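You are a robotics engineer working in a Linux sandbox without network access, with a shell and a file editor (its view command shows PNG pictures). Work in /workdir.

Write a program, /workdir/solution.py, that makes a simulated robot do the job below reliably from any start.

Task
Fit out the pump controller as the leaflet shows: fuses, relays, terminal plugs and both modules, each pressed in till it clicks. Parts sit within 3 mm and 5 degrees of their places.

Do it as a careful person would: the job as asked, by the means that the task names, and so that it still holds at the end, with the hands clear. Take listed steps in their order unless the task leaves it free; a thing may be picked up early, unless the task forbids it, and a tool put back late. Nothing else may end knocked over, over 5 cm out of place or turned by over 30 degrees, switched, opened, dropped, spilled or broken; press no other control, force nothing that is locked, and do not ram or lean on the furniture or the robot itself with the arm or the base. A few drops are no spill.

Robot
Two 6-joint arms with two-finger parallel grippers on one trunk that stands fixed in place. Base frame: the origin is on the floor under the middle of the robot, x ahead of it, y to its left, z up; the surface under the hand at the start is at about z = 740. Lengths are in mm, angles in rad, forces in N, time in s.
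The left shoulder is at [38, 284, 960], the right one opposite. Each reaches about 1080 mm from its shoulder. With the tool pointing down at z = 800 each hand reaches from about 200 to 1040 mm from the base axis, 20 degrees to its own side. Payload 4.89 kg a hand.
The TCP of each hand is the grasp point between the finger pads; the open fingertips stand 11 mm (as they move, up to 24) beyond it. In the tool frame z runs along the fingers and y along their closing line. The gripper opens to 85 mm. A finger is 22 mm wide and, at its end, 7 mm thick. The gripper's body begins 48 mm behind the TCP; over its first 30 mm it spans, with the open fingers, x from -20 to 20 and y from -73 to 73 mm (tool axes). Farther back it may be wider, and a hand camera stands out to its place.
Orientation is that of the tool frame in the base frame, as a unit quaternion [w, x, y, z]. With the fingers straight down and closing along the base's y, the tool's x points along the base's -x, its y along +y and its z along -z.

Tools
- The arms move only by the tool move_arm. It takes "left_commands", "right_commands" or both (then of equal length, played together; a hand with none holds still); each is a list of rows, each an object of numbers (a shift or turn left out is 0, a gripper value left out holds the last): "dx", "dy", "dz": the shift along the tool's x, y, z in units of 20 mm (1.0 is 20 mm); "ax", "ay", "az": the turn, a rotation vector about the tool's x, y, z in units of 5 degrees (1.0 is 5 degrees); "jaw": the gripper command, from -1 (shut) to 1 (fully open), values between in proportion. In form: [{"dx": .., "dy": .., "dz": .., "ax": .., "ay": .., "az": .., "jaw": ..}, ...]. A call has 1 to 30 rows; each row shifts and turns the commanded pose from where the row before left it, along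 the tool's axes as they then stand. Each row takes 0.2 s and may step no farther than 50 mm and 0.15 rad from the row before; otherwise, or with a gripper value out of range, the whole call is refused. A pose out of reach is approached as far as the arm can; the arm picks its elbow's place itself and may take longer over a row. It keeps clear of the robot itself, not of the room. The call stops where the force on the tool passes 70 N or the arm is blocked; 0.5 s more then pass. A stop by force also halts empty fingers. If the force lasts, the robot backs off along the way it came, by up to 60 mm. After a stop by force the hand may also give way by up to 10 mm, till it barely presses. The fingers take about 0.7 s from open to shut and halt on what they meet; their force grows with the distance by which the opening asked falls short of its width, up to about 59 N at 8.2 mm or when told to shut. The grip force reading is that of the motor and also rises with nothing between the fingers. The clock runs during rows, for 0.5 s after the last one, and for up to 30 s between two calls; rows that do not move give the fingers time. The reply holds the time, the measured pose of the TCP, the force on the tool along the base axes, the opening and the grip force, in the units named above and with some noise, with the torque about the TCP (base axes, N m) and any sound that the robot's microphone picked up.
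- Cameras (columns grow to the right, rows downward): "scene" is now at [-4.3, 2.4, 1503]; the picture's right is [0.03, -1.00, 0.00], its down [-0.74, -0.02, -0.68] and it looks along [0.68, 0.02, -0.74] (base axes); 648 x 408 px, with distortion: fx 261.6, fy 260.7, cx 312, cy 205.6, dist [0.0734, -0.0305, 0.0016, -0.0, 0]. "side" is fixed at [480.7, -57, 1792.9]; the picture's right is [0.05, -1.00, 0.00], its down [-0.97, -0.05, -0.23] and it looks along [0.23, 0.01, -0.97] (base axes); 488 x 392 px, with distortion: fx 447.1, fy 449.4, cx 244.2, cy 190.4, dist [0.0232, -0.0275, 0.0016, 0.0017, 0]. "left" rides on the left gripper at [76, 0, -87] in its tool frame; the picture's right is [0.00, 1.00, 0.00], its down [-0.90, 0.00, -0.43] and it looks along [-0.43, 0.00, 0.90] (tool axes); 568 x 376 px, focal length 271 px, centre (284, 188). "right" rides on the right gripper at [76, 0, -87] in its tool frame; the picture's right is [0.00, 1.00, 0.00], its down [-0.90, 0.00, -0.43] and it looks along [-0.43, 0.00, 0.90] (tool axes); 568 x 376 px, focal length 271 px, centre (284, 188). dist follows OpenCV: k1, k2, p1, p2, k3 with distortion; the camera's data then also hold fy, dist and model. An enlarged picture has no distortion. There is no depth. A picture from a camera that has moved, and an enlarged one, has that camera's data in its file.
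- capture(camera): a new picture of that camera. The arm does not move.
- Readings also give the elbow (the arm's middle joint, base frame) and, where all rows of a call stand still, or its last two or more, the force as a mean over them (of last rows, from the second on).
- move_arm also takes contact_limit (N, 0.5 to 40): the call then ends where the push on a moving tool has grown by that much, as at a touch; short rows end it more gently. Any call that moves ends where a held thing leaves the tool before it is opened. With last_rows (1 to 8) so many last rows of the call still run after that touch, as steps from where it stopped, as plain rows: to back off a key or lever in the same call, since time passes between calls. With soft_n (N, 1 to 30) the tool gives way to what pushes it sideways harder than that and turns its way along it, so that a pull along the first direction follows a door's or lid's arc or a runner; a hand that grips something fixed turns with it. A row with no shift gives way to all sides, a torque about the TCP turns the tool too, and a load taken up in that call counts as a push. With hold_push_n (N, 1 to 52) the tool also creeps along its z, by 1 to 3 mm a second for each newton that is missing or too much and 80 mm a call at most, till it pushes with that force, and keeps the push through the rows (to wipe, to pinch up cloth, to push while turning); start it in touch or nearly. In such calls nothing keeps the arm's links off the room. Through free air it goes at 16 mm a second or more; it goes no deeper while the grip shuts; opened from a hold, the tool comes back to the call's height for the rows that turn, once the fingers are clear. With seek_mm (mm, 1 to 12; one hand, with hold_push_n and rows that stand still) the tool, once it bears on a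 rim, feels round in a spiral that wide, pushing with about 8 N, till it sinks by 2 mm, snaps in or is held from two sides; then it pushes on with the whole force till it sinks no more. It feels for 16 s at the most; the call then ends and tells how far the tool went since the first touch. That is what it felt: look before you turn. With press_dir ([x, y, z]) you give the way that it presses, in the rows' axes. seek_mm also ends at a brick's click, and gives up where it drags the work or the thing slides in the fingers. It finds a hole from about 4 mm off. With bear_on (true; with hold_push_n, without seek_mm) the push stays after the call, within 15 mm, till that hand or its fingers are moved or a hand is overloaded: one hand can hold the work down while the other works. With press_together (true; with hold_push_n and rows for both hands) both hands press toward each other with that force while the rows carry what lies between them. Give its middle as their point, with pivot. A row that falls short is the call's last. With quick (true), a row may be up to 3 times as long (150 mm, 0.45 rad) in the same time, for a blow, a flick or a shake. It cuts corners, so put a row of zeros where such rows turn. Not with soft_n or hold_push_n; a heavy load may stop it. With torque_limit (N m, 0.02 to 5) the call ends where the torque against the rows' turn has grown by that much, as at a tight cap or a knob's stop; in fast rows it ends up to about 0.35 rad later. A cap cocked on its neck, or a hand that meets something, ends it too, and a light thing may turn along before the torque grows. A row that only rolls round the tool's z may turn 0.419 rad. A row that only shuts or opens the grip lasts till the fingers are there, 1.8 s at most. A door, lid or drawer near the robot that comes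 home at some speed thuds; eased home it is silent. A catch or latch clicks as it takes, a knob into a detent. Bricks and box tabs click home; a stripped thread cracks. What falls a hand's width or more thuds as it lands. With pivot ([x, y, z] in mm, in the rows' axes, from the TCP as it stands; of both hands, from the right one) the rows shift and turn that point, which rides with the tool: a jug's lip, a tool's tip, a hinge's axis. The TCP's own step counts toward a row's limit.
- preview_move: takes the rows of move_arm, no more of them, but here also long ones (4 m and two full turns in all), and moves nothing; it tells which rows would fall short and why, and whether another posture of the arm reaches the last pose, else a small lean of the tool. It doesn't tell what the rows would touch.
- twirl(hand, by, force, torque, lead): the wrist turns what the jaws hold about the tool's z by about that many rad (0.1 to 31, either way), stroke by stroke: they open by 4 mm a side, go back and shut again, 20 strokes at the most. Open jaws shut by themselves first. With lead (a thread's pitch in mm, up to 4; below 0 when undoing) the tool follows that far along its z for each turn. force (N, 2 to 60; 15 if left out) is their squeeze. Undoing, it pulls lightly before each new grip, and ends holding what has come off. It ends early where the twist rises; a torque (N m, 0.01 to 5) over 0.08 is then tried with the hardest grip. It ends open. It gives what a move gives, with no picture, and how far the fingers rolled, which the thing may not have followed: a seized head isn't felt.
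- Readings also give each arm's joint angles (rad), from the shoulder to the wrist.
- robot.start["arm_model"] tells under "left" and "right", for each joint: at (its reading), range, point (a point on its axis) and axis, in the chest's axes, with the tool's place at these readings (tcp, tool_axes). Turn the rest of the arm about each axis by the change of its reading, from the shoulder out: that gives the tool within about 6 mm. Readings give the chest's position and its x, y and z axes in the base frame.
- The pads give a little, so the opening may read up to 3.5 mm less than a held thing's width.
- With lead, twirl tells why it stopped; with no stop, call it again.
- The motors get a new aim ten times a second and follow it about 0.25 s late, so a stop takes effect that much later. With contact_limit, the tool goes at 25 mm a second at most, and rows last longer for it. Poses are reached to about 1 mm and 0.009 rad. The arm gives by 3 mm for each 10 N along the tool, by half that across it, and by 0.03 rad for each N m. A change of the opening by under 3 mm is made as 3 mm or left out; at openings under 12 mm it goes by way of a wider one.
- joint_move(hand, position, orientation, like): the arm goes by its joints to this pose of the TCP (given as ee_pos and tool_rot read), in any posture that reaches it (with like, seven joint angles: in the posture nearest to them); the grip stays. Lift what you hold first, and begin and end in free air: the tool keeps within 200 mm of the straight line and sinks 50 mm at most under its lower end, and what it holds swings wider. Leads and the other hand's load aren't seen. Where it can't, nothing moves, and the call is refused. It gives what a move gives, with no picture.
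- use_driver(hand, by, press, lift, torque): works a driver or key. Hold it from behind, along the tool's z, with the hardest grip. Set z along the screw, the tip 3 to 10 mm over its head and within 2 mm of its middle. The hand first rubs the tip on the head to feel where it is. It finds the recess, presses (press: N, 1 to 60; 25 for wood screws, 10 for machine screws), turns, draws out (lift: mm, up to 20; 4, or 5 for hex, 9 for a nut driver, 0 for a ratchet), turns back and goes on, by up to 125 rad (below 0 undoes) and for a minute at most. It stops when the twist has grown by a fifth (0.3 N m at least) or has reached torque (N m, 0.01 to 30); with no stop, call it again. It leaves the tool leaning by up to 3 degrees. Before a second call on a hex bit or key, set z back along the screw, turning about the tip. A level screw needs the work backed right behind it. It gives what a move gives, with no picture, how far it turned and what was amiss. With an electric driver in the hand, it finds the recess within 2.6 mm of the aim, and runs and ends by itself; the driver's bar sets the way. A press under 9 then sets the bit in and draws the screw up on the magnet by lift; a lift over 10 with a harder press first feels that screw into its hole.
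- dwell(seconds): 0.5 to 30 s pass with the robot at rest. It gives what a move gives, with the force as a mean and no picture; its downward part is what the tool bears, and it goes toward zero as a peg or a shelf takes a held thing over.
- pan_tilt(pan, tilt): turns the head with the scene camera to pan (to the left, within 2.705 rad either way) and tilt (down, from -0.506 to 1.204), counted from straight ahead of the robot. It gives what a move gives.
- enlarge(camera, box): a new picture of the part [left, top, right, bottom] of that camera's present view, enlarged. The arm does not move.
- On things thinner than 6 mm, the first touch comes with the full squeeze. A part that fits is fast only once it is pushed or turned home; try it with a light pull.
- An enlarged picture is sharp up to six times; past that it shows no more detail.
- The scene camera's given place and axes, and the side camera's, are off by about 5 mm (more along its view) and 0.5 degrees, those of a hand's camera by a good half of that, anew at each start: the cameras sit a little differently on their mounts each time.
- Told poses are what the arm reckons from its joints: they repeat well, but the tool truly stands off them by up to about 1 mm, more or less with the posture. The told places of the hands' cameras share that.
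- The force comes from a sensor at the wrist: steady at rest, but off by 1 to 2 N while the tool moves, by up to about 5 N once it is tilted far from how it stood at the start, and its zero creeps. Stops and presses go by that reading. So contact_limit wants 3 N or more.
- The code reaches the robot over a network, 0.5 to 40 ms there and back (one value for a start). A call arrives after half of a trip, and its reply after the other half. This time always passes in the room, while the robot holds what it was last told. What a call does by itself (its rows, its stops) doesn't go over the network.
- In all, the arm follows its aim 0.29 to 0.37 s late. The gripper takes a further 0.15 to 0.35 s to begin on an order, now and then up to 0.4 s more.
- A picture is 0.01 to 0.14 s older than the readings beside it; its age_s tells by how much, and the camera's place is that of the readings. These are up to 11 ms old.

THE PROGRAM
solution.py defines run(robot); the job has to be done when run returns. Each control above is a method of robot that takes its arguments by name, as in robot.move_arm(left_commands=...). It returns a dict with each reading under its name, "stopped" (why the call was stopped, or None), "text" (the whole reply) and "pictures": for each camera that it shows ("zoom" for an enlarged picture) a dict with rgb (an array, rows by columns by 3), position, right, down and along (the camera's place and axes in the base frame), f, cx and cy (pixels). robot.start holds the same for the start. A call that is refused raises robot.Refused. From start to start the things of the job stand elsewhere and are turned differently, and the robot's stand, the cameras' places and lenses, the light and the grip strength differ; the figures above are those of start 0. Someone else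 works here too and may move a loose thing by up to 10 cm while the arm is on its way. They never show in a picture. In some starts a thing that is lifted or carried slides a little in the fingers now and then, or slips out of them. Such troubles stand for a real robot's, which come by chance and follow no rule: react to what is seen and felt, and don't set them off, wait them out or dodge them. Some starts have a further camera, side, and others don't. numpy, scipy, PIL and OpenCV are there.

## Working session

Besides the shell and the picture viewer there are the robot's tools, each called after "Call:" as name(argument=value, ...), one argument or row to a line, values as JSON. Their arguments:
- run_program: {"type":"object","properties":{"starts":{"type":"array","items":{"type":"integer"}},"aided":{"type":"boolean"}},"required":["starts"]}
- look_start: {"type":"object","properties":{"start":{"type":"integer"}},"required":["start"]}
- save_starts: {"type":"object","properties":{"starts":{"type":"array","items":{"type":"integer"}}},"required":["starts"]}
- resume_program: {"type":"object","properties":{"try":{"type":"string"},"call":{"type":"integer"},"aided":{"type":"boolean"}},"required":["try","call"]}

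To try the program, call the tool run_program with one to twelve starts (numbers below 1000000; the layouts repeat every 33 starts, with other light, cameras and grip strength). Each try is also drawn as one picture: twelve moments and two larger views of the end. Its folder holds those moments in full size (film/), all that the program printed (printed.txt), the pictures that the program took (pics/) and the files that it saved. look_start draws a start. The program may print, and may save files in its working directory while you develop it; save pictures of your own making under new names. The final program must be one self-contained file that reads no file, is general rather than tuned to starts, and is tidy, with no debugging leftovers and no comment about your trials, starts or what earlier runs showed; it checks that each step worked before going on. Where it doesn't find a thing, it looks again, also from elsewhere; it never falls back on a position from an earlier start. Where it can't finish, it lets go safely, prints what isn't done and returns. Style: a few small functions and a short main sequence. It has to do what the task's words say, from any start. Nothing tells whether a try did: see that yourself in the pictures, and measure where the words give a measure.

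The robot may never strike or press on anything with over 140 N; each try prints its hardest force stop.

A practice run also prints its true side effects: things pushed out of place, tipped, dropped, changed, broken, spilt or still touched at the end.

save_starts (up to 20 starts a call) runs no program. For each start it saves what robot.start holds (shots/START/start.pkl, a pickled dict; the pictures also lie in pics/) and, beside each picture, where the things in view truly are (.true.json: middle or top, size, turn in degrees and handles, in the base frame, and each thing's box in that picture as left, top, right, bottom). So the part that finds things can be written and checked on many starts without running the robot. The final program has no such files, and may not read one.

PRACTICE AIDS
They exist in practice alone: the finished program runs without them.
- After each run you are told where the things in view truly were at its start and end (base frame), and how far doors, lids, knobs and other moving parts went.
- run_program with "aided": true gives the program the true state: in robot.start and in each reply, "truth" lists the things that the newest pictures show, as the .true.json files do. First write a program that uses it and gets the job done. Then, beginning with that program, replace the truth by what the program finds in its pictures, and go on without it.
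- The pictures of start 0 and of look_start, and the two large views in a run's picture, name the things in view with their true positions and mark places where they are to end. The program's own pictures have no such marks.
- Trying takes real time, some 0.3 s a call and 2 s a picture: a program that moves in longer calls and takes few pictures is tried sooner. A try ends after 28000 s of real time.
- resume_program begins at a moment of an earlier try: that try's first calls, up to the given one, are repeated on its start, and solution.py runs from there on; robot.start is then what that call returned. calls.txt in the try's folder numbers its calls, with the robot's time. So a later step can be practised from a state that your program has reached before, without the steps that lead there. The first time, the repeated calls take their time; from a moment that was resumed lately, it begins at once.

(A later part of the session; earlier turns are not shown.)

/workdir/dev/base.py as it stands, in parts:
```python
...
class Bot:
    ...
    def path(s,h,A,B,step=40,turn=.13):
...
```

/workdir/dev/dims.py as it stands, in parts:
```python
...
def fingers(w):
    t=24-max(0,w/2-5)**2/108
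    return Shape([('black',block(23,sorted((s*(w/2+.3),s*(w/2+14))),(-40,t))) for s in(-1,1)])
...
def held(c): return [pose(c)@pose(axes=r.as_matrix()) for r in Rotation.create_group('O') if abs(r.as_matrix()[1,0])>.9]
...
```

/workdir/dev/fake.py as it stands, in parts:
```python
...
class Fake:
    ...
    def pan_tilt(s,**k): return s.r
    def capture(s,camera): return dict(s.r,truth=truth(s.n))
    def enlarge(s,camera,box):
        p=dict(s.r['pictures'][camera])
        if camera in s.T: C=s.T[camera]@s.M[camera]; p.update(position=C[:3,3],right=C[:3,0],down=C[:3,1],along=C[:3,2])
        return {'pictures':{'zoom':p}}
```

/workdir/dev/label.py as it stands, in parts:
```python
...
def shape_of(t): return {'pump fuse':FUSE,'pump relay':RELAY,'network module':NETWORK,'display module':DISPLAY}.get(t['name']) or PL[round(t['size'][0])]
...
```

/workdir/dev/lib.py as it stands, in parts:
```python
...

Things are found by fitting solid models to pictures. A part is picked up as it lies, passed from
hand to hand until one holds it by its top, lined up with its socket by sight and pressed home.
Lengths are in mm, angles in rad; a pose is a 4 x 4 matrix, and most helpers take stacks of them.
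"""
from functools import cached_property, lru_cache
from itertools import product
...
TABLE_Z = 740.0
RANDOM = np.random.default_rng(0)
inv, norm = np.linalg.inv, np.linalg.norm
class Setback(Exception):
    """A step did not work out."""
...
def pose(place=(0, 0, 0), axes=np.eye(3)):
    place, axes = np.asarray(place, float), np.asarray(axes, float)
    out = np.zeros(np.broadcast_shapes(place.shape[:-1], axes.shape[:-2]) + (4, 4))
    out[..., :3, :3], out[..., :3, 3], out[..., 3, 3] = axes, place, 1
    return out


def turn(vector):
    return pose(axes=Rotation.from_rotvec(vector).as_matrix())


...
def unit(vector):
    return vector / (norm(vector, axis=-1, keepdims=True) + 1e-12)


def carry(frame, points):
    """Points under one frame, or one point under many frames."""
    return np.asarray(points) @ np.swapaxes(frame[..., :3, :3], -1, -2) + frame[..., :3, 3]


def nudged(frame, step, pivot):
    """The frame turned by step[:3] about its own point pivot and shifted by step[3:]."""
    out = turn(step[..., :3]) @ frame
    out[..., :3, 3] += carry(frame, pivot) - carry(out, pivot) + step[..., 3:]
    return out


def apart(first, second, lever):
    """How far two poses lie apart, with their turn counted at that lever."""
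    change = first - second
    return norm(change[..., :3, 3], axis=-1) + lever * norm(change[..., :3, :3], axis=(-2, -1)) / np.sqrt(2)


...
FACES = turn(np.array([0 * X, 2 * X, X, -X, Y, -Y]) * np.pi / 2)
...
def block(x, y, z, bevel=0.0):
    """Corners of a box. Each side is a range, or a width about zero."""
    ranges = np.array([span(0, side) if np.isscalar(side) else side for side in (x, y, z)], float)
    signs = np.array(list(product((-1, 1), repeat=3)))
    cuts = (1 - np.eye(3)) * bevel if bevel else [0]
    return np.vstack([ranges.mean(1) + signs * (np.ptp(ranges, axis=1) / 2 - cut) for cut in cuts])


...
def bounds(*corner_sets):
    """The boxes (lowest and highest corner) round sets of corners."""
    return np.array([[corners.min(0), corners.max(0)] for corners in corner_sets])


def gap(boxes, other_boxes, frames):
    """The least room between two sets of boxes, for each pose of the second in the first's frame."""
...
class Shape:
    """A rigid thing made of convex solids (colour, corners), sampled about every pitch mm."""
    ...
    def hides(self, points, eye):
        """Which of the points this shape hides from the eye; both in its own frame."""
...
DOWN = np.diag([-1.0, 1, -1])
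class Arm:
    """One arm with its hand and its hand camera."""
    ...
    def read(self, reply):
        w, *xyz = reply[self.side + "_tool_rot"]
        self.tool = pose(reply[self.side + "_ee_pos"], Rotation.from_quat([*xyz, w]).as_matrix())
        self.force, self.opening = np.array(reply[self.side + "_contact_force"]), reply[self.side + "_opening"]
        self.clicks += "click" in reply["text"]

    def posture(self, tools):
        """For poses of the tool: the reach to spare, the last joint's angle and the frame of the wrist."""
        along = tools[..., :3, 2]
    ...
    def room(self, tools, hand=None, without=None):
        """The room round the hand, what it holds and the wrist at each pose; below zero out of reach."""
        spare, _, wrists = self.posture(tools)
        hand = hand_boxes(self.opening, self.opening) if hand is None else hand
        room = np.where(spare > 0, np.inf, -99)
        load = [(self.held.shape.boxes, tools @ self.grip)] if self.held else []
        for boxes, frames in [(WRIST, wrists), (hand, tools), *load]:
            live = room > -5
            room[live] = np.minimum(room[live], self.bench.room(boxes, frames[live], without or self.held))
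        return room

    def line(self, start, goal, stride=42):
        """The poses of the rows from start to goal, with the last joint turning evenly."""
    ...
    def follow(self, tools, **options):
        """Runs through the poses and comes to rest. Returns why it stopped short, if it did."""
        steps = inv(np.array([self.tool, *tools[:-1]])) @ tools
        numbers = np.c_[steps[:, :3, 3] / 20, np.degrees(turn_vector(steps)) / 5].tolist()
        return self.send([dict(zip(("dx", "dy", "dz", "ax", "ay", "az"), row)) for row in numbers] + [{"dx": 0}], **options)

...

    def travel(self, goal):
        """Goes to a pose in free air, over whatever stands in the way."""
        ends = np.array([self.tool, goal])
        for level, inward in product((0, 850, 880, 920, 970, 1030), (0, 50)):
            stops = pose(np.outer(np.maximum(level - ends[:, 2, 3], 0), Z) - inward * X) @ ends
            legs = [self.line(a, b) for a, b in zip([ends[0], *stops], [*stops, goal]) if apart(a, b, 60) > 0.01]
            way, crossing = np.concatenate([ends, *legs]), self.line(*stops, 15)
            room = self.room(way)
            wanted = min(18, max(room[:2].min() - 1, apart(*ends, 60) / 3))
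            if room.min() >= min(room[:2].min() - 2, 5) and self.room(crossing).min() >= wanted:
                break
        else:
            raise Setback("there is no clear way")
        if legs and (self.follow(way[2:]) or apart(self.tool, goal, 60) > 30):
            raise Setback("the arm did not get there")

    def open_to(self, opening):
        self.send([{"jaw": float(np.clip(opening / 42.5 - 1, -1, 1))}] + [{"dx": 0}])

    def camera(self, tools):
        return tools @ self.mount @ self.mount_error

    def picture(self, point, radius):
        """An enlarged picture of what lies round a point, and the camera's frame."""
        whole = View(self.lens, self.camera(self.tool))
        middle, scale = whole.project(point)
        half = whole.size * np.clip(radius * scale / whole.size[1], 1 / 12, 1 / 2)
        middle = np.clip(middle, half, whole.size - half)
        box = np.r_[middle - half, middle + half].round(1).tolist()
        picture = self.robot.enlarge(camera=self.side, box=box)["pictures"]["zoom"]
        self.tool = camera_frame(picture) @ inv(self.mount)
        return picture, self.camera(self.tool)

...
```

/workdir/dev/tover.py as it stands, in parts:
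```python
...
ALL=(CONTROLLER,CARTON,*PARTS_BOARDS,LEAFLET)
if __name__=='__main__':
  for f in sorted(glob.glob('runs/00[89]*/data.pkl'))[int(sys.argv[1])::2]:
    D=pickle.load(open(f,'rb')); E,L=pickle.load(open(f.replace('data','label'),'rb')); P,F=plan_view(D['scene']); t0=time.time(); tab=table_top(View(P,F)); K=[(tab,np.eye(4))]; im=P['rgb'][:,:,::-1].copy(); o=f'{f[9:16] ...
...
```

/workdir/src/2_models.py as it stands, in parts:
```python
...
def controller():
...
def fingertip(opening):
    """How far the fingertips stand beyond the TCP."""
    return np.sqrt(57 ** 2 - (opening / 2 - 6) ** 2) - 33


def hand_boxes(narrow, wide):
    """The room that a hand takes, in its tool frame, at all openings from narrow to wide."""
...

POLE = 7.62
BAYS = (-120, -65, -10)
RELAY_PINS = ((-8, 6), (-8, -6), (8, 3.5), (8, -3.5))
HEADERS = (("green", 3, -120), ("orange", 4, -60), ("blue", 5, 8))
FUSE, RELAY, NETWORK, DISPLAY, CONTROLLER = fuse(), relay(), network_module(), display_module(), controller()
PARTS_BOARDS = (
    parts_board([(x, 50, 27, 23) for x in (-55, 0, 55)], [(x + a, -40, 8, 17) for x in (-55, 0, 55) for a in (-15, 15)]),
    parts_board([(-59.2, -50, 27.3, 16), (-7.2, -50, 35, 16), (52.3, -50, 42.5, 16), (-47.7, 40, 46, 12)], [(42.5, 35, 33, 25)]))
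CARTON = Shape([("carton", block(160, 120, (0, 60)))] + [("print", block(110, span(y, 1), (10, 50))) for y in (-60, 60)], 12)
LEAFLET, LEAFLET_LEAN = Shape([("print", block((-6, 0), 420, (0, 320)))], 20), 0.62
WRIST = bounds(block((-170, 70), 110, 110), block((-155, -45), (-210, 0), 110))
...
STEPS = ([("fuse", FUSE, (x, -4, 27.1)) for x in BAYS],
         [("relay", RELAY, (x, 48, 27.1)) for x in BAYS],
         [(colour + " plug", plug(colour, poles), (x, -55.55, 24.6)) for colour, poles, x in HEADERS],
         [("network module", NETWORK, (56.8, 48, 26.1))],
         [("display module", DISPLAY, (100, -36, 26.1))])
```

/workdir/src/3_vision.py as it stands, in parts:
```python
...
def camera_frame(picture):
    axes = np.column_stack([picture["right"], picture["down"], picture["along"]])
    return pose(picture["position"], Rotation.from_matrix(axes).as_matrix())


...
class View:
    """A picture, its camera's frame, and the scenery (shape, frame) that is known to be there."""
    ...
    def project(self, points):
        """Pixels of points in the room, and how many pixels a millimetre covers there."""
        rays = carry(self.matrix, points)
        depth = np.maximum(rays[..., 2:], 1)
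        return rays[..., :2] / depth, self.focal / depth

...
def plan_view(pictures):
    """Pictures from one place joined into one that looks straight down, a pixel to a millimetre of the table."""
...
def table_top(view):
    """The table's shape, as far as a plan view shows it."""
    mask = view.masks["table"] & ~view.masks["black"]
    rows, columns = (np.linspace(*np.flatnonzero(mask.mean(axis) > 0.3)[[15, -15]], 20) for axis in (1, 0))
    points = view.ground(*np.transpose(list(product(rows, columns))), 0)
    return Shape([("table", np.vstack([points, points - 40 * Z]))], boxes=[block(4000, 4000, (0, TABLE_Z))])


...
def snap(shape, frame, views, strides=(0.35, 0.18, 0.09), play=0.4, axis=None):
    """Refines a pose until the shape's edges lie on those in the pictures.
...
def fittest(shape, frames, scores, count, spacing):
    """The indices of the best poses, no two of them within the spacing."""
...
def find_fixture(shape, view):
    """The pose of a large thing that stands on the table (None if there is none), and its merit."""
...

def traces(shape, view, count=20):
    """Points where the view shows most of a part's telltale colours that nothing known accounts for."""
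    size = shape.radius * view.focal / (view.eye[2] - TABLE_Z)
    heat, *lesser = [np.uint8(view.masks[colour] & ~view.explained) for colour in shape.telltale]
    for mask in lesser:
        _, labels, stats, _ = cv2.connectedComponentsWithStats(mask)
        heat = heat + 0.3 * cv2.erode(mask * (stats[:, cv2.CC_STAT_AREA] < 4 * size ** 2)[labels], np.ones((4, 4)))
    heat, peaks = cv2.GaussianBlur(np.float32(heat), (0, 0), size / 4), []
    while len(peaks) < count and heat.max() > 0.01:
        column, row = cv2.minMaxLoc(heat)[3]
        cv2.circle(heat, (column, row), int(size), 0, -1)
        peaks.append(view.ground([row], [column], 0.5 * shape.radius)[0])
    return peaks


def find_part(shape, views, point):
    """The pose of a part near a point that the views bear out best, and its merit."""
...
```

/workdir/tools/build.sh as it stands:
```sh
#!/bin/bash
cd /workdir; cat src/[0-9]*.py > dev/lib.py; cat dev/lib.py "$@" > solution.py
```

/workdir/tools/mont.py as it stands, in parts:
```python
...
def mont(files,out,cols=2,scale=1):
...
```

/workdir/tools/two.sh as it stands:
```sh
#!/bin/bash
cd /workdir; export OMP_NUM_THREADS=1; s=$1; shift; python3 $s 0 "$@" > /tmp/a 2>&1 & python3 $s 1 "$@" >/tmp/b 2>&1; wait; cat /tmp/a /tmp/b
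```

View /tmp/m.png

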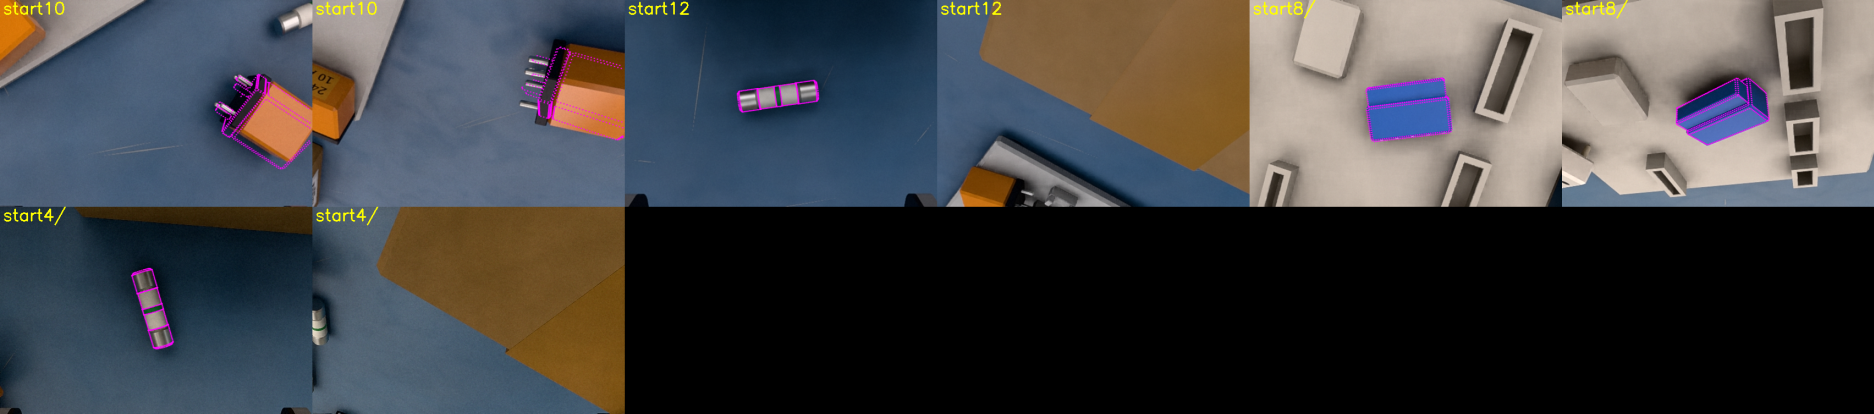

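```bash
cd /workdir && python3 - <<'E'
p='src/1_geometry.py'; s=open(p).read()
a=s.index('Things are found'); b=s.index('Lengths are in')
s=s[:a]+'''Things are found by fitting solid models to pictures. A part is picked up as it lies, turned over on
the table if need be, lined up with its socket by sight, set in, and pressed home with shut fingers.
'''+s[b:]
open(p,'w').write(s)
p='src/2_models.py'; s=open(p).read()
s=s.replace('''

POLE = 7.62''','''

@lru_cache
def hand_shape(opening):
    return Shape([("print", block(*box.T)) for box in hand_boxes(opening, opening)[:9]])


POLE = 7.62''')
s=s.replace('Shape([("print", block((-6, 0), 420, (0, 320)))], 20)','Shape([("print", block((-6, 0), 420, (0, 320)))], 20, [block((-6, 4), 430, (0, 325))])')
open(p,'w').write(s)
p='src/3_vision.py'; s=open(p).read()
s=s.replace("def traces(shape, view, count=20):","def traces(shape, view, near=None, count=20):")
s=s.replace('''    while len(peaks) < count and''','''    if near is not None:
        heat /= 1 + (norm(np.indices(view.size).T - view.project(near)[0], axis=2) / size * shape.radius / 35) ** 2
    while len(peaks) < count and''')
open(p,'w').write(s)
p='src/4_arms.py'; s=open(p).read()
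s=s.replace('''        self.clicks += "click" in reply["text"]
''','''        self.clicks += "click" in reply["text"]
        if self.held:
            self.held.frame = self.tool @ self.grip
''')
s=s.replace("frames[live], without or self.held))","frames[live], (without, self.held)))")
s=s.replace('''        ends = np.array([self.tool, goal])
''','''        if goal is not self.rest:
            self.bench.park(but=self)
        ends = np.array([self.tool, goal])
''')
a=s.index('    def picture(')
s=s[:a]+'''    def view(self, point, radius, without=None):
        """An enlarged view of what lies round a point."""
        whole = View(self.lens, self.camera(self.tool))
        middle, scale = whole.project(point)
        half = whole.size * np.clip(radius * scale / whole.size[1], 1 / 12, 1 / 2)
        middle = np.clip(middle, half, whole.size - half)
        box = np.r_[middle - half, middle + half].round(1).tolist()
        picture = self.robot.enlarge(camera=self.side, box=box)["pictures"]["zoom"]
        self.tool = camera_frame(picture) @ inv(self.mount)
        hand = hand_shape(round(self.opening)), self.tool
        return View(picture, self.camera(self.tool), [*self.bench.scenery(without), hand])

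    def lookouts(self, point, distance):
        """Poses of the tool that show a point from about that distance, clear of the fingers."""
        leans = [np.zeros(3)] + [tilt * np.array([np.cos(a), np.sin(a), 0]) for tilt in (0.3, 0.6) for a in np.arange(8) * np.pi / 4]
        turns = (turn(np.array(leans))[:, None] @ turn(np.outer(np.arange(12), Z * np.pi / 6)) @ pose(axes=DOWN)).reshape(-1, 4, 4)
        aims = carry(self.camera(np.eye(4)), np.outer((distance, 1.35 * distance), unit(Z - 0.12 * Y)))
        return np.concatenate([pose(point - carry(turns, aim)) @ turns for aim in aims])

    def look_at(self, point, distance, side=Z, earlier=()):
        """Takes the camera where it sees a point, from that side if it can, and not as in the earlier views."""
        tools = self.lookouts(point, distance)
        tools = tools[self.posture(tools)[0] > 10]
        cameras = self.camera(tools)
        sides = unit(cameras[:, :3, 3] - point)
        cost = 6 * norm(sides - side, axis=1) + 15 * self.bench.hidden(point, cameras[:, :3, 3]) + 2 * tools[:, 2, 2]
        cost += apart(tools, self.tool, 0) / 300 + abs(self.posture(tools)[1] - self.posture(self.tool)[1]) / 2
        for view in earlier:
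            cost += 20 * np.maximum(0.7 - norm(sides - unit(view.eye - point), axis=1), 0)
            cost += 8 * np.maximum(1.1 - norm(cameras[:, :3, 0] - view.frame[:3, 0], axis=1), 0)
        tools = tools[np.argsort(cost)[:150]]
        for tool in tools[self.room(tools) > 25][:5]:
            if self.way_to(tool) is not None:
                return self.travel(tool)
        raise Setback("there is no place to look from")
'''
a=s.index('    def travel('); b=s.index('    def open_to')
s=s[:a]+'''    def way_to(self, goal):
        """Poses that lead to the goal over whatever stands in the way; None if there are none."""
        ends = np.array([self.tool, goal])
        for level, inward in product((0, 820, 850, 880, 920, 970, 1030), (0, 50)):
            stops = pose(np.outer(np.maximum(level - ends[:, 2, 3], 0), Z) - inward * X) @ ends
            legs = [self.line(a, b) for a, b in zip([ends[0], *stops], [*stops, goal]) if apart(a, b, 60) > 0.01]
            way = np.concatenate([ends, *legs, ends[1:]])
            room = self.room(way)
            wanted = min(18, max(room[:2].min() - 1, apart(*ends, 60) / 3))
            if room.min() >= np.clip(room[:2].min() - 2, -15, 5) and self.room(self.line(*stops, 15)).min() >= wanted:
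                return way[2:]

    def travel(self, goal):
        if goal is not self.rest:
            self.bench.park(but=self)
        way = self.way_to(goal)
        if way is None:
            raise Setback("there is no clear way")
        if self.follow(way) or apart(self.tool, goal, 60) > 30:
            raise Setback("the arm did not get there")

'''+s[b:]
open(p,'w').write(s)
E
cat > src/5_bench.py <<'E'


# ---------------------------------------------------------------- bench

class Thing:
    """Something on the bench. Its frame is None while it has not been found."""

    def __init__(self, name, shape, seat=None, frame=None):
        self.name, self.shape, self.seat, self.frame, self.clicked = name, shape, seat, frame, False

    @property
    def middle(self):
        return carry(self.frame, self.shape.middle)


class Bench:
    """The robot's arms and all that it knows of the things before it."""

    def __init__(self, robot):
        self.robot, self.arms = robot, [Arm(robot, side, self) for side in ("left", "right")]
        self.steps = [[Thing(*part) for part in step] for step in STEPS]
        self.parts, self.fixtures = sum(self.steps, []), []
        self.table = self.controller = self.plan = None
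        self.plan_error = np.eye(4)

    def known(self, *without):
        return [thing for thing in self.fixtures + self.parts if thing.frame is not None and thing not in without]

    def scenery(self, *without):
        return [(thing.shape, thing.frame) for thing in self.known(*without)]

    def seat(self, part):
        return self.controller.frame @ pose(part.seat)

    def room(self, boxes, frames, without, ample=30.0):
        """The room, up to ample, between boxes at each of the frames and the things on the bench."""
        room, reach = np.full(len(frames), ample), norm(abs(boxes).max((0, 1))) + ample
        for thing in self.known(*without):
            local, (low, high) = inv(thing.frame) @ frames, thing.shape.extent[0]
            near = (norm(local[:, :3, 3] - np.clip(local[:, :3, 3], low, high), axis=1) < reach) & (room > -10)
            near[near] = gap(thing.shape.extent, boxes, local[near]) < room[near]
            room[near] = np.minimum(room[near], gap(thing.shape.boxes, boxes, local[near]))
        return room

    def hidden(self, point, eyes):
        """For each eye, the share of a point's surroundings that the fixtures hide."""
        spots = point + block(24, 24, 0)[::2]
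        return np.mean([np.any([thing.shape.hides(carry(inv(thing.frame), [spot]), carry(inv(thing.frame), eyes))
                                for thing in self.fixtures], axis=0) for spot in spots], axis=0)

    def arm_for(self, point):
        """The arm that gets to a point more easily."""
        return min(self.arms, key=lambda arm: norm(point - arm.rest[:3, 3]) + 100 * (apart(arm.tool, arm.rest, 60) < 30))

    def park(self, but=None):
        for arm in self.arms:
            if arm is not but and apart(arm.tool, arm.rest, 60) > 30:
                arm.travel(arm.rest)


def take_plan(bench):
    """Takes a plan view of the bench with the head camera."""
    bench.park()
    bench.robot.pan_tilt(pan=0.05, tilt=0.8)
    picture = bench.robot.capture(camera="scene")["pictures"]["scene"]
    whole = View(picture, camera_frame(picture))
    pixels = whole.project(list(product(range(450, 1120, 30), range(-660, 760, 30), [TABLE_Z])))[0]
    corners = np.unique(np.clip(np.round((pixels / whole.size * 6 - 0.5) * 1.2), 0, 6), axis=0) * whole.size / 7.2
    boxes = np.c_[corners, corners + whole.size / 6].round(1).tolist()
    bench.plan = plan_view([bench.robot.enlarge(camera="scene", box=box)["pictures"]["zoom"] for box in boxes])


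def find_fixtures(bench):
    """Finds the table, the controller, the cartons, the leaflet and the parts boards in the plan view."""
    found = [Thing("table", table_top(View(*bench.plan)), frame=np.eye(4))]
    for name, shapes in (("controller", [CONTROLLER]), ("carton", [CARTON] * 6), ("leaflet", [LEAFLET]),
                         ("parts board", list(PARTS_BOARDS))):
        while shapes:
            view = View(*bench.plan, [(thing.shape, thing.frame) for thing in found])
            frame, _, shape = max([(*find_fixture(shape, view), shape) for shape in dict.fromkeys(shapes)], key=merit)
            if frame is None:
                break
            found.append(Thing(name, shape, frame=frame))
            shapes.remove(shape)
    if not any(thing.shape is CONTROLLER for thing in found):
        raise Setback("the controller is not in sight")
    bench.table, bench.controller, *_ = bench.fixtures = found


def snap_near(thing, view, axis=None):
    """The best fit of a fixture within some millimetres of where it is thought to be."""
    starts = pose(list(product((0, -7, 7), (0, -7, 7), [0]))) @ thing.frame
    return max([snap(thing.shape, start, [view], (1.2, 0.5, 0.25), 0.01, axis)[:2] for start in starts], key=merit)


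def calibrate(arm, controller):
    """Finds how the hand camera sits on its mount, from the controller seen from several sides."""
    views = []
    for _ in range(5):
        arm.look_at(controller.middle, 215, earlier=views)
        views.append(arm.view(controller.middle, 500, controller))
    fits = [snap_near(controller, view) for view in views]
    sights = [(view.frame, inv(view.frame) @ frame) for view, (frame, support) in zip(views, fits) if support > 0.5]
    if len(sights) < 3:
        raise Setback("the hand camera does not make out the controller")
    marks = block(200, 100, (25, 25))

    def misfit(steps):
        error, frame = nudged(np.eye(4), steps[:6], 0 * Z), nudged(controller.frame, steps[6:], 0 * Z)
        gaps = [carry(camera @ error @ seen, marks) - carry(frame, marks) for camera, seen in sights]
        return np.r_[np.ravel(gaps), 1.5 * (frame[2, 3] - TABLE_Z)]

    steps = least_squares(misfit, np.zeros(12), loss="soft_l1").x
    arm.mount_error = arm.mount_error @ nudged(np.eye(4), steps[:6], 0 * Z)
    controller.frame = nudged(controller.frame, steps[6:] * (0, 0, 1, 1, 1, 0), 0 * Z)


def measure(bench, fixture):
    """Takes a closer look at where a fixture stands."""
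    arm = bench.arm_for(fixture.middle)
    arm.look_at(fixture.middle, 230)
    frame, support = snap_near(fixture, arm.view(fixture.middle, 500, fixture), Z)
    if support > 0.45:
        fixture.frame = frame


def survey(bench):
    """Finds the fixtures with the head camera, then measures them with the hand cameras."""
    take_plan(bench)
    find_fixtures(bench)
    rough = bench.controller.frame
    for arm in bench.arms:
        calibrate(arm, bench.controller)
    bench.plan_error = bench.controller.frame @ inv(rough)
    for fixture in sorted(bench.fixtures[2:], key=lambda thing: thing.middle[1]):
        fixture.frame = bench.plan_error @ fixture.frame
        if fixture.shape is not LEAFLET:
            with suppress(Setback):
                measure(bench, fixture)


def locate(bench, part, point):
    """Looks for a part near a point, from three sides. Tells whether it is there."""
    shape, arm, radius = part.shape, bench.arm_for(point), part.shape.radius + 20
    arm.look_at(point, 175)
    for trace in traces(shape, arm.view(point, 120, part), near=point, count=2):
        views = [arm.view(trace, radius, part)]
        frame, worth = find_part(shape, views, trace)
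        if worth > 0.15:
            break
    else:
        return False
    middle = carry(frame, shape.middle)
    for side in (unit(Z - frame[:3, 2] * (X + Y)), Z):
        arm.look_at(middle, 175, side, views)
        views.append(arm.view(middle, radius, part))
    frame, worth = find_part(shape, views, middle)
    if worth > 0.28 and bench.room(shape.boxes[:1], frame[None], [part])[0] > -5:
        part.frame = frame
    return part.frame is frame


def plan_traces(bench, part):
    """Places beside the controller where the plan view hints at a part."""
    picture, frame = bench.plan
    view = View(picture, bench.plan_error @ frame, bench.scenery(part))
    inward = inv(bench.controller.frame)
    return [point for point in traces(part.shape, view)
            if not CONTROLLER.hides(carry(inward, [1.2 * point - 0.2 * view.eye]), carry(inward, view.eye))[0]]


def leads(bench, part, last_seen):
    """Places where a part may be, the likeliest first."""
    yield from plan_traces(bench, part)[:6] if last_seen is None else [last_seen]
    take_plan(bench)
    yield from plan_traces(bench, part)[:4]
    grid = np.array(list(product((560, 740, 920), range(-400, 700, 200), [TABLE_Z + 20])))
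    for point in [*carry(bench.controller.frame, [(-80, 0, 25), (80, 0, 25)]), *grid]:
        with suppress(Setback):
            arm = bench.arm_for(point)
            arm.look_at(point, 240)
            yield from traces(part.shape, arm.view(point, 500, part), count=2)


def find(bench, part):
    """Finds a part anew, wherever it is."""
    last_seen = None if part.frame is None else np.minimum(part.middle, (np.inf, np.inf, TABLE_Z + 35))
    part.frame = None
    for point in leads(bench, part, last_seen):
        with suppress(Setback):
            if locate(bench, part, point):
                return
    raise Setback("it is nowhere to be seen")
E
cat > src/6_plan.py <<'E'


# ---------------------------------------------------------------- planning

PLAY, RUN_UP = 8, 35    # how much wider than a part the fingers open, and from how far they come in


@lru_cache
def grasps(shape):
    """Ways to hold a part: the tool's poses in its frame, the widths and the areas under a pad."""
    middle, size = shape.boxes[0].mean(0), np.ptp(shape.boxes[0], axis=0)
    cloud, found = RANDOM.uniform(-0.5, 0.5, (4000, 3)) * size, []
    for closing, angle, depth, offset in product((X, -X, Y, -Y), np.arange(24) * np.pi / 12, (-6, -2.5, 0, 3), (0, -6, 6)):
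        along, width = carry(turn(closing * angle), Z), abs(closing) @ size
        axes = np.column_stack([np.cross(closing, along), closing, along])
        share = np.mean((abs(cloud @ axes[:, 0] - offset) < 11) & (cloud @ along < depth))
        area = share * size.prod() / width
        if area > 65 or share > 0.9:
            found.append((pose(middle, axes) @ pose((offset, 0, depth - fingertip(width))), width, area))
    return [np.array(column) for column in zip(*found)]


def guises(part):
    """The poses that a part may be taken to have as it lies: a fuse is the same all round."""
    if part.shape is not FUSE:
        return part.frame[None]
    length = part.frame[:3, 0]
    across = unit(np.cross(Z, length + 1e-6 * X))
    level = pose(part.middle, np.column_stack([length, across, np.cross(length, across)]))
    rolled = level @ turn(np.outer((0, -0.3, 0.3, -0.6, 0.6), X))
    return np.concatenate([rolled, rolled @ turn(np.pi * Z)])


def efforts(arm, part, frames, holds, widths):
    """How awkward it is for the arm to have the part at each of the frames by each of the holds."""
    tools = frames[:, None] @ holds
    tilt = np.arccos(np.clip(-tools[..., 2, 2], -1, 1))
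    room = np.zeros(tilt.shape)
    for width in set(widths):
        live = (tilt < 1.1) & (widths == width)
        live[live] = np.minimum(*[arm.posture(pose(rise * Z) @ tools[live] @ pose(-back * Z))[0]
                                  for rise, back in ((10, RUN_UP), (60, 0))]) > 4
        hand = hand_boxes(width, width + PLAY)
        hand[hand[:, 1, 2] < 0] += [[-3], [3]]
        hand[:, 0, 2] -= RUN_UP
        room[live] = arm.room(tools[live], hand, part)
    return np.where(room > 0.3, 1.6 * tilt ** 2 + 2 / np.maximum(room, 0.3), np.inf)


def resting_poses(bench, part):
    """Poses in which a part stands firmly on free spots of the table."""
    front = bench.table.shape.solids[0][1][:, 0].min()
    spots = pose(list(product(np.arange(front + 70, 900, 25), range(-350, 351, 25), [TABLE_Z])))
    free = bench.room(bounds(block(2, 2, (0, 20))), spots, (part, bench.table), ample=150.0)
    spots = spots[fittest(part.shape, spots, free - apart(spots, pose((600, 0, TABLE_Z)), 0) / 4, 2, 200)]
    poses = []
    for face in FACES:
        corners = carry(face, np.vstack([block(*box.T) for box in part.shape.boxes]) - part.shape.middle)
        height = -corners[:, 2].min()
        if face[2, 2] > -0.5 and np.ptp(corners[corners[:, 2] < 2 - height, :2], axis=0).min() > 6:
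            poses += [spot @ turn(Z * k * np.pi / 4) @ pose(height * Z) @ face @ pose(-part.shape.middle)
                      for spot in spots for k in range(8)]
    return np.array(poses)


def next_move(bench, part, whim):
    """The first leg of the easiest way to the seat: arm, the part's pose, hold, width and where to set it.

    The place is None for the seat. Whim adds chance to the choice, so that a new try differs from the last."""
    holds, widths, areas = grasps(part.shape)
    price = 2 + 150 / areas + whim * RANDOM.random((2, len(holds)))
    starts, stops = guises(part), (pose(6 * Z * (part.shape is FUSE) + 2 * Z) @ bench.seat(part))[None]
    take = np.array([efforts(arm, part, starts, holds, widths) for arm in bench.arms])
    for bearable in (9, np.inf):
        put = np.array([efforts(arm, part, stops, holds, widths) for arm in bench.arms])
        to_go = np.r_[0, np.full(len(stops) - 1, np.inf)]
        wobble = (carry(stops[1:], part.shape.middle)[:, 2] - TABLE_Z) / 15
        for _ in range(4):
            onward = price + (put + to_go[:, None]).min(1)
            to_go[1:] = (put[:, 1:] + onward[:, None]).min((0, 2)) + wobble
        total = take + onward[:, None]
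        if total.min() < bearable:
            side, start, grasp = np.unravel_index(total.argmin(), total.shape)
            stop = (put[side, :, grasp] + to_go).argmin()
            return bench.arms[side], starts[start], holds[grasp], widths[grasp], stops[stop] if stop else None
        stops = np.concatenate([stops[:1], resting_poses(bench, part)])
    raise Setback("the fingers cannot get at it")
E
sed -i 's/^from functools/from contextlib import suppress\nfrom functools/' src/1_geometry.py
cat > dev/tplan.py <<'E'
import sys,pickle,glob,time; sys.path[:0]=['dev','tools']
from tover import *
import lib; from fake import Fake
def tilt(T): return np.degrees(np.arccos(-T[2,2]))*np.sign(T[2,0]+1e-3)
for f in sorted(glob.glob('runs/00[89]*/data.pkl'))[int(sys.argv[1])::2]:
    D=pickle.load(open(f,'rb')); E,L=pickle.load(open(f.replace('data','label'),'rb')); n=int(f.split('/')[1][9:]); b=Bench(Fake(lib,n))
    b.fixtures=[Thing('table',table_top(View(*plan_view(D['scene']))),frame=np.eye(4))]+[Thing('f',ALL[i],frame=T) for i,T in pickle.load(open(f.replace('data','fix'),'rb'))]; b.table,b.controller=b.fixtures[:2]
    for name,t,T,*_ in L:
        if t: [p for p in b.parts if p.shape is shape_of(t) and p.frame is None][0].frame=pose(-.85*Z)@T
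    o=f'{n}: '; t0=time.time()
    for p in b.parts:
        o+=p.name[0]
        for k in range(4):
            try: arm,F,H,w,stop=next_move(b,p,0)
            except Setback: o+='NONE'; break
            p.frame=b.seat(p) if stop is None else stop; o+='(%s%.0f>%.0f)'%(arm.side[0].upper()+'xy'[int(abs(H[1,1])>.5)],tilt(F@H),tilt(p.frame@H))
            if stop is None: break
        p.frame=b.seat(p); o+=' '
    print(o,'%.0fs'%(time.time()-t0),flush=True)
E
tools/build.sh dev/collect.py; tools/two.sh dev/tplan.py
```

```text
1: f(Ly-0>0) f(Ly0>0) f(Ly0>0) r(Lx45>-45)(Ly0>0) rNONE r(Lx45>-45)(Ly0>0) g(Rx45>-45)(Ly0>0) o(Rx48>0) b(Rx0>0)(Lx45>-45)(Ly0>0) nNONE d(Ry17>0)  11s
3: f(Ly15>15) f(Ly-15>-15) f(Ly-15>-15) r(Lx19>0)(Lx45>-45)(Ly0>0) r(Lx-0>0)(Rx45>-45) rNONE g(Lx1>0)(Lx60>-30) o(Rx-15>-15)(Lx60>-30) b(Rx0>0)(Lx60>-30) n(Rx-30>60) d(Ly-17>0)  9s
10: f(Ly-15>-15) f(Ly-15>-15) f(Ly-14>-15) r(Lx-0>0)(Lx45>-45)(Ly0>0) r(Ly48>-45) r(Lx45>-45)(Ly0>0) g(Rx46>-45)(Ly0>0) o(Rx45>-45)(Ly0>0) b(Rx45>-45)(Ly0>0) nNONE d(Rx-4>0)  10s
12: f(Lx0>0) f(Lx0>0) f(Ly-15>-15) r(Lx45>-45) r(Lx45>-45) r(Lx45>-45) g(Rx45>45)(Rx60>-30) o(Rx48>-45)(Ly0>0) b(Rx-0>0)(Rx60>-30) n(Rx-15>-15)(Lx45>-45) d(Lx-4>0)  6s
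22: f(Ly-0>0) f(Ly-15>-15) f(Ly-14>-15) r(Lx0>0)(Lx45>-45)(Ly0>0) r(Lx-0>0)(Lx45>-45)(Ly0>0) r(Lx45>-45)(Ly0>0) gNONE o(Rx45>-45)(Ly0>0) b(Rx0>0)(Lx60>-30) nNONE d(Lx-34>45)(Lx-45>45)  14s
32: f(Lx-34>0) f(Ly-15>-15) f(Ly-15>-15) r(Lx45>-45)(Ly0>0) r(Lx45>-45)(Ly0>0) r(Lx-3>15)(Lx45>-45)(Ly0>0) g(Lx-30>-30)(Lx45>-45)(Ly0>0) o(Rx34>-15)(Ly0>0) b(Lx-30>-30)(Lx60>-30) nNONE d(Ry1>0)  12s
6: f(Ly-15>-15) f(Lx0>0) f(Ly-40>-15) r(Lx45>-45)(Ly0>0) r(Lx15>15)(Lx45>-45)(Ly0>0) r(Lx15>15)(Lx45>-45)(Ly0>0) g(Rx-15>-15)(Lx45>-45)(Ly0>0) o(Lx-45>45)(Ly0>0) b(Rx45>-45)(Ly0>0) nNONE d(Lx45>-45)(Ly0>0)  14s
8: f(Ly15>15) f(Lx0>0) f(Ly-15>-15) r(Lx0>0)(Rx45>-45) r(Rx45>-45) r(Rx45>-45) g(Rx0>0)(Rx60>-30) o(Rx45>-45)(Ly0>0) b(Rx59>-30) n(Rx47>-60) d(Ry11>15)  4s
/workdir/dev/tplan.py:4: RuntimeWarning: invalid value encountered in arccos
  def tilt(T): return np.degrees(np.arccos(-T[2,2]))*np.sign(T[2,0]+1e-3)
2: f(Ly-15>-15) f(Ly15>15) f(Lx-17>nan) r(Lx-0>0)(Rx45>-45) r(Lx30>-60) r(Lx30>-60) g(Rx61>-30) o(Rx-14>-15)(Rx60>-30) b(Rx45>-45)(Ly0>nan) n(Rx-0>0)(Lx-45>45) d(Rx10>-45)(Ly0>nan)  8s
5: f(Lx1>0) f(Lx0>0) f(Ly-15>-15) r(Lx45>-45) r(Lx42>-30) r(Lx15>15)(Lx45>-45) g(Rx9>0)(Rx60>-30) o(Lx1>0)(Rx60>-30) b(Lx-30>-30)(Rx60>-30) n(Lx51>-45) d(Lx-4>0)  6s
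11: f(Ly-15>-15) f(Ly-15>-15) f(Ly-15>-15) r(Lx1>0)(Lx45>-45)(Ly0>0) r(Rx45>-45)(Ly0>0) r(Lx45>-45)(Ly0>0) g(Rx-14>-15)(Lx-45>45)(Ly0>0) o(Rx-30>60)(Ly0>0) b(Rx45>-45)(Ly0>0) nNONE d(Lx-4>0)  12s
21: f(Ly-0>0) f(Ly-0>0) f(Ly-0>0) r(Lx-0>0)(Rx45>-45) r(Lx45>-45) r(Lx45>-45) g(Lx-30>60)(Ly0>0) o(Rx45>-45)(Ly0>0) b(Rx45>-45)(Ly0>0) n(Rx32>-60) d(Rx-10>0)  6s
30: f(Ly-15>-15) f(Lx0>0) f(Ly-15>-15) r(Lx-0>0)(Lx45>-45) r(Lx45>-45) r(Lx45>-45) g(Rx-45>45)(Ly0>0) o(Rx15>15)(Lx60>-30) b(Rx0>0)(Lx60>-30) n(Rx5>0)(Lx45>-45) d(Rx-30>60)  6s
4: fNONE f(Ly15>15) f(Ly-15>-15) r(Rx45>-45) r(Lx-0>0)(Rx45>-45) r(Lx0>0)(Rx45>-45) g(Rx-45>45)(Ly0>0) o(Lx-19>30) b(Lx-44>45) n(Rx0>0)(Rx45>-45) d(Rx-13>-15)  5s
7: f(Lx0>0) f(Ly-0>0) f(Lx0>0) r(Lx45>-45)(Ly0>0) r(Lx0>0)(Lx45>-45)(Ly0>0) r(Lx-0>0)(Lx45>-45)(Ly0>0) g(Lx-45>45)(Ly0>0) o(Rx-30>60)(Ly0>0) b(Rx45>-45)(Ly0>0) nNONE d(Ry11>15)  13s
9: f(Ly-0>0) f(Ly-15>-15) f(Ly-15>-15) r(Lx43>-30) r(Lx0>0)(Lx45>-45) r(Lx45>-45) g(Rx-30>60)(Ly0>0) o(Ry44>-45)(Ry60>-30) bNONE n(Rx15>15)(Lx45>-45) d(Ry5>0)  6s
```

```bash
cd /workdir && python3 - <<'E'
p='dev/tplan.py'; s=open(p).read()
s=s.replace("np.arccos(-T[2,2])","np.arccos(min(1,-T[2,2]))").replace("for f in sorted(glob.glob('runs/00[89]*/data.pkl'))[int(sys.argv[1])::2]:\n","def load(f):\n").replace("    o=f'{n}: '","    return b,n\nif __name__=='__main__':\n  for f in sorted(glob.glob('runs/00[89]*/data.pkl'))[int(sys.argv[1])::2]:\n    b,n=load(f); o=f'{n}: '")
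open(p,'w').write(s)
E
cat > /tmp/d.py <<'E'
import sys; sys.path[:0]=['dev','tools']
from tplan import *
b,n=load('runs/008_start1/data.pkl'); p=b.parts[9]; H,W,A=grasps(p.shape); T=b.seat(p)@H; print(b.seat(p))
for arm in b.arms:
  for i in range(len(H)):
    if 25<abs(tilt(T[i]))<61 and W[i]>40 and abs(carry(inv(H[i]),(0,0,18))[0])<1 and abs(carry(inv(H[i]),(0,0,18))[2]-fingertip(46)-2.5)<.1:
        s,r,w=arm.posture(T[i:i+1]); print(arm.side,round(tilt(T[i])),T[i][:3,2],s,r,b.room(WRIST,w,[p]),[b.room(h[None],T[i:i+1],[p])[0].round().item() for h in hand_boxes(46,54)])
E
OMP_NUM_THREADS=1 python3 /tmp/d.py; python3 -c "
import pickle; s=pickle.load(open('/workdir/shots/1/start.pkl','rb')); m=s['arm_model']['right']; print(m.keys()); print([ (j['at'],j['range']) for j in m['joints']])"
```

```text
[[  0.02   1.     0.   830.98]
 [ -1.     0.02  -0.    -4.95]
 [ -0.    -0.     1.   766.1 ]
 [  0.     0.     0.     1.  ]]
left -60 [-0.87 -0.02 -0.5 ] [-212.08] [2.99] [-48.66] [9.0, 3.0, 29.0, 30.0, 10.0, 14.0, 30.0, 30.0, 30.0, -13.0, 30.0, 3.0]
left -45 [-0.71 -0.01 -0.71] [-155.04] [2.92] [26.58] [9.0, 3.0, 30.0, 30.0, 12.0, 16.0, 30.0, 30.0, 30.0, 30.0, 30.0, 30.0]
left -30 [-0.5  -0.01 -0.87] [-91.91] [2.86] [30.] [9.0, 3.0, 30.0, 30.0, 15.0, 19.0, 30.0, 30.0, 30.0, 30.0, 30.0, 30.0]
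left 30 [ 0.5   0.01 -0.87] [40.26] [2.76] [30.] [9.0, 3.0, 28.0, 30.0, 15.0, 19.0, 30.0, 30.0, 30.0, 30.0, 30.0, 30.0]
left 45 [ 0.71  0.01 -0.71] [34.36] [2.8] [30.] [9.0, 3.0, 20.0, 30.0, 12.0, 16.0, 30.0, 30.0, 30.0, 30.0, 30.0, 30.0]
left 60 [ 0.87  0.02 -0.5 ] [22.6] [2.88] [-4.47] [9.0, 3.0, 15.0, 30.0, 10.0, 14.0, 21.0, 26.0, 29.0, 30.0, 25.0, 30.0]
left -60 [ 0.87  0.02 -0.5 ] [179.97] [-0.26] [-4.47] [10.0, 14.0, 21.0, 26.0, 9.0, 3.0, 15.0, 30.0, 29.0, 30.0, 30.0, 5.0]
left -45 [ 0.71  0.01 -0.71] [176.37] [-0.34] [30.] [12.0, 16.0, 30.0, 30.0, 9.0, 3.0, 20.0, 30.0, 30.0, 30.0, 30.0, 30.0]
left -30 [ 0.5   0.01 -0.87] [147.4] [-0.38] [30.] [15.0, 19.0, 30.0, 30.0, 9.0, 3.0, 28.0, 30.0, 30.0, 30.0, 30.0, 30.0]
left 30 [-0.5  -0.01 -0.87] [-91.91] [-0.28] [30.] [15.0, 19.0, 30.0, 30.0, 9.0, 3.0, 30.0, 30.0, 30.0, 30.0, 30.0, 30.0]
left 45 [-0.71 -0.01 -0.71] [-155.04] [-0.22] [26.58] [12.0, 16.0, 30.0, 30.0, 9.0, 3.0, 30.0, 30.0, 30.0, 30.0, 30.0, 30.0]
left 60 [-0.87 -0.02 -0.5 ] [-212.08] [-0.15] [-48.66] [10.0, 14.0, 30.0, 30.0, 9.0, 3.0, 29.0, 30.0, 30.0, -13.0, 30.0, 30.0]
right -60 [-0.87 -0.02 -0.5 ] [-211.75] [-3.01] [-49.44] [9.0, 3.0, 29.0, 30.0, 10.0, 14.0, 30.0, 30.0, 30.0, -13.0, 30.0, 3.0]
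right -45 [-0.71 -0.01 -0.71] [-154.11] [-2.95] [25.74] [9.0, 3.0, 30.0, 30.0, 12.0, 16.0, 30.0, 30.0, 30.0, 30.0, 30.0, 30.0]
right -30 [-0.5  -0.01 -0.87] [-89.99] [-2.9] [30.] [9.0, 3.0, 30.0, 30.0, 15.0, 19.0, 30.0, 30.0, 30.0, 30.0, 30.0, 30.0]
right 30 [ 0.5   0.01 -0.87] [33.14] [-2.81] [30.] [9.0, 3.0, 28.0, 30.0, 15.0, 19.0, 30.0, 30.0, 30.0, 30.0, 30.0, 30.0]
right 45 [ 0.71  0.01 -0.71] [27.83] [-2.84] [30.] [9.0, 3.0, 20.0, 30.0, 12.0, 16.0, 30.0, 30.0, 30.0, 30.0, 30.0, 30.0]
right 60 [ 0.87  0.02 -0.5 ] [17.41] [-2.91] [4.1] [9.0, 3.0, 15.0, 30.0, 10.0, 14.0, 21.0, 26.0, 29.0, 30.0, 25.0, 30.0]
right -60 [ 0.87  0.02 -0.5 ] [189.71] [0.23] [4.1] [10.0, 14.0, 21.0, 26.0, 9.0, 3.0, 15.0, 30.0, 29.0, 30.0, 30.0, 5.0]
right -45 [ 0.71  0.01 -0.71] [185.18] [0.3] [30.] [12.0, 16.0, 30.0, 30.0, 9.0, 3.0, 20.0, 30.0, 30.0, 30.0, 30.0, 30.0]
right -30 [ 0.5   0.01 -0.87] [155.09] [0.33] [30.] [15.0, 19.0, 30.0, 30.0, 9.0, 3.0, 28.0, 30.0, 30.0, 30.0, 30.0, 30.0]
right 30 [-0.5  -0.01 -0.87] [-89.99] [0.24] [30.] [15.0, 19.0, 30.0, 30.0, 9.0, 3.0, 30.0, 30.0, 30.0, 30.0, 30.0, 30.0]
right 45 [-0.71 -0.01 -0.71] [-154.11] [0.19] [25.74] [12.0, 16.0, 30.0, 30.0, 9.0, 3.0, 30.0, 30.0, 30.0, 30.0, 30.0, 30.0]
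right 60 [-0.87 -0.02 -0.5 ] [-211.75] [0.13] [-49.44] [10.0, 14.0, 30.0, 30.0, 9.0, 3.0, 29.0, 30.0, 30.0, -13.0, 30.0, 30.0]
dict_keys(['at', 'range', 'point', 'axis', 'slides', 'tcp', 'tool_axes'])Traceback (most recent call last):
  File "<string>", line 2, in <module>
    import pickle; s=pickle.load(open('/workdir/shots/1/start.pkl','rb')); m=s['arm_model']['right']; print(m.keys()); print([ (j['at'],j['range']) for j in m['joints']])
                                                                                                                                                             ~^^^^^^^^^^
KeyError: 'joints'
```

```bash
cd /workdir && sed -i 's/if face\[2, 2\] > -0.5 and np.ptp/if np.ptp/; s/1.6 \* tilt \*\* 2 + 2 \/ np.maximum(room, 0.3)/tilt + tilt ** 4 + 1.5 \/ np.maximum(room, 0.3)/' src/6_plan.py && tools/build.sh dev/collect.py; tools/two.sh dev/tplan.py | grep NONE; python3 - <<'E'
import cv2,sys,pickle,glob; sys.path.insert(0,'tools'); from mont import mont
ims=[]
for s,name,k in ((1,'relay',1),(3,'relay',2),(22,'plug',23),(9,'plug',38)):
    f=glob.glob(f'runs/00[89]_start{s}/data.pkl')[0]; D=pickle.load(open(f,'rb')); E,L=pickle.load(open(f.replace('data','label'),'rb'))
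    l=[l for l in L if l[1] and name in l[0]]; l=l[k] if k<3 else [a for a in l if a[1]['size'][0]==k][0]; print(l[1])
    ims+=[D['shots'][i]['rgb'][:,:,::-1] for i in l[3]]
mont(ims,'/tmp/m.png',6,.55)
E
```

```text
1: f(Ly-0>0) f(Ly0>0) f(Ly0>0) r(Lx45>-45)(Ly0>0) rNONE r(Lx45>-45)(Ly0>0) g(Rx45>-45)(Ly0>0) o(Rx48>0) b(Rx0>0)(Lx45>-45)(Ly0>0) n(Lx-30>60)(Ly45>-45)(Ry-45>45) d(Ry17>0)  15s
3: f(Ly-0>0) f(Ly-15>-15) f(Ly-15>-15) r(Lx19>0)(Lx45>-45)(Ly0>0) r(Lx-0>0)(Rx45>-45) rNONE g(Lx1>0)(Lx60>-30) o(Rx15>15)(Lx60>-30) b(Rx0>0)(Lx60>-30) n(Rx-30>60) d(Ly-17>0)  10s
22: f(Ly-0>0) f(Ly-0>0) f(Ly-1>0) r(Lx0>0)(Lx45>-45)(Ly0>0) r(Lx-0>0)(Lx45>-45)(Ly0>0) r(Lx45>-45)(Ly0>0) gNONE o(Rx45>-45)(Ly0>0) b(Rx0>0)(Lx60>-30) n(Rx-0>0)(Lx-45>45)(Ly-45>45)(Ry-45>45) d(Lx-34>45)(Lx45>-45)  21s
4: fNONE f(Ly15>15) f(Ly-15>-15) r(Rx45>-45) r(Lx-0>0)(Rx45>-45) r(Lx0>0)(Rx45>-45) g(Rx45>-45)(Ly0>0) o(Rx-4>45) b(Lx-44>45) n(Rx0>0)(Rx45>-45) d(Rx-13>-15)  7s
9: f(Ly-0>0) f(Ly0>0) f(Ly-0>0) r(Lx43>-30) r(Lx0>0)(Lx45>-45) r(Lx45>-45) g(Rx-30>60)(Ly0>0) o(Ry44>-45)(Ry60>-30) bNONE n(Rx15>15)(Lx45>-45) d(Ry5>0)  9s
{'name': 'pump relay', 'centre': [766.0, 453.0, 754.0], 'size': [28.0, 22.0, 44.0], 'yaw': -10.0, 'tilt': 90, 'foot_top_z': [740.0, 768.0]}
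{'name': 'pump relay', 'centre': [815.0, 538.0, 756.0], 'size': [28.0, 22.0, 44.0], 'yaw': 92.0, 'tilt': 90, 'foot_top_z': [740.0, 771.0]}
{'name': 'terminal plug', 'centre': [830.0, -26.0, 751.0], 'size': [23.0, 16.0, 25.0], 'yaw': 2.0, 'tilt': 90, 'foot_top_z': [740.0, 763.0]}
{'name': 'terminal plug', 'centre': [741.0, -400.0, 748.0], 'size': [38.0, 16.0, 25.0], 'yaw': 104.0, 'tilt': 90, 'foot_top_z': [740.0, 756.0]}
```

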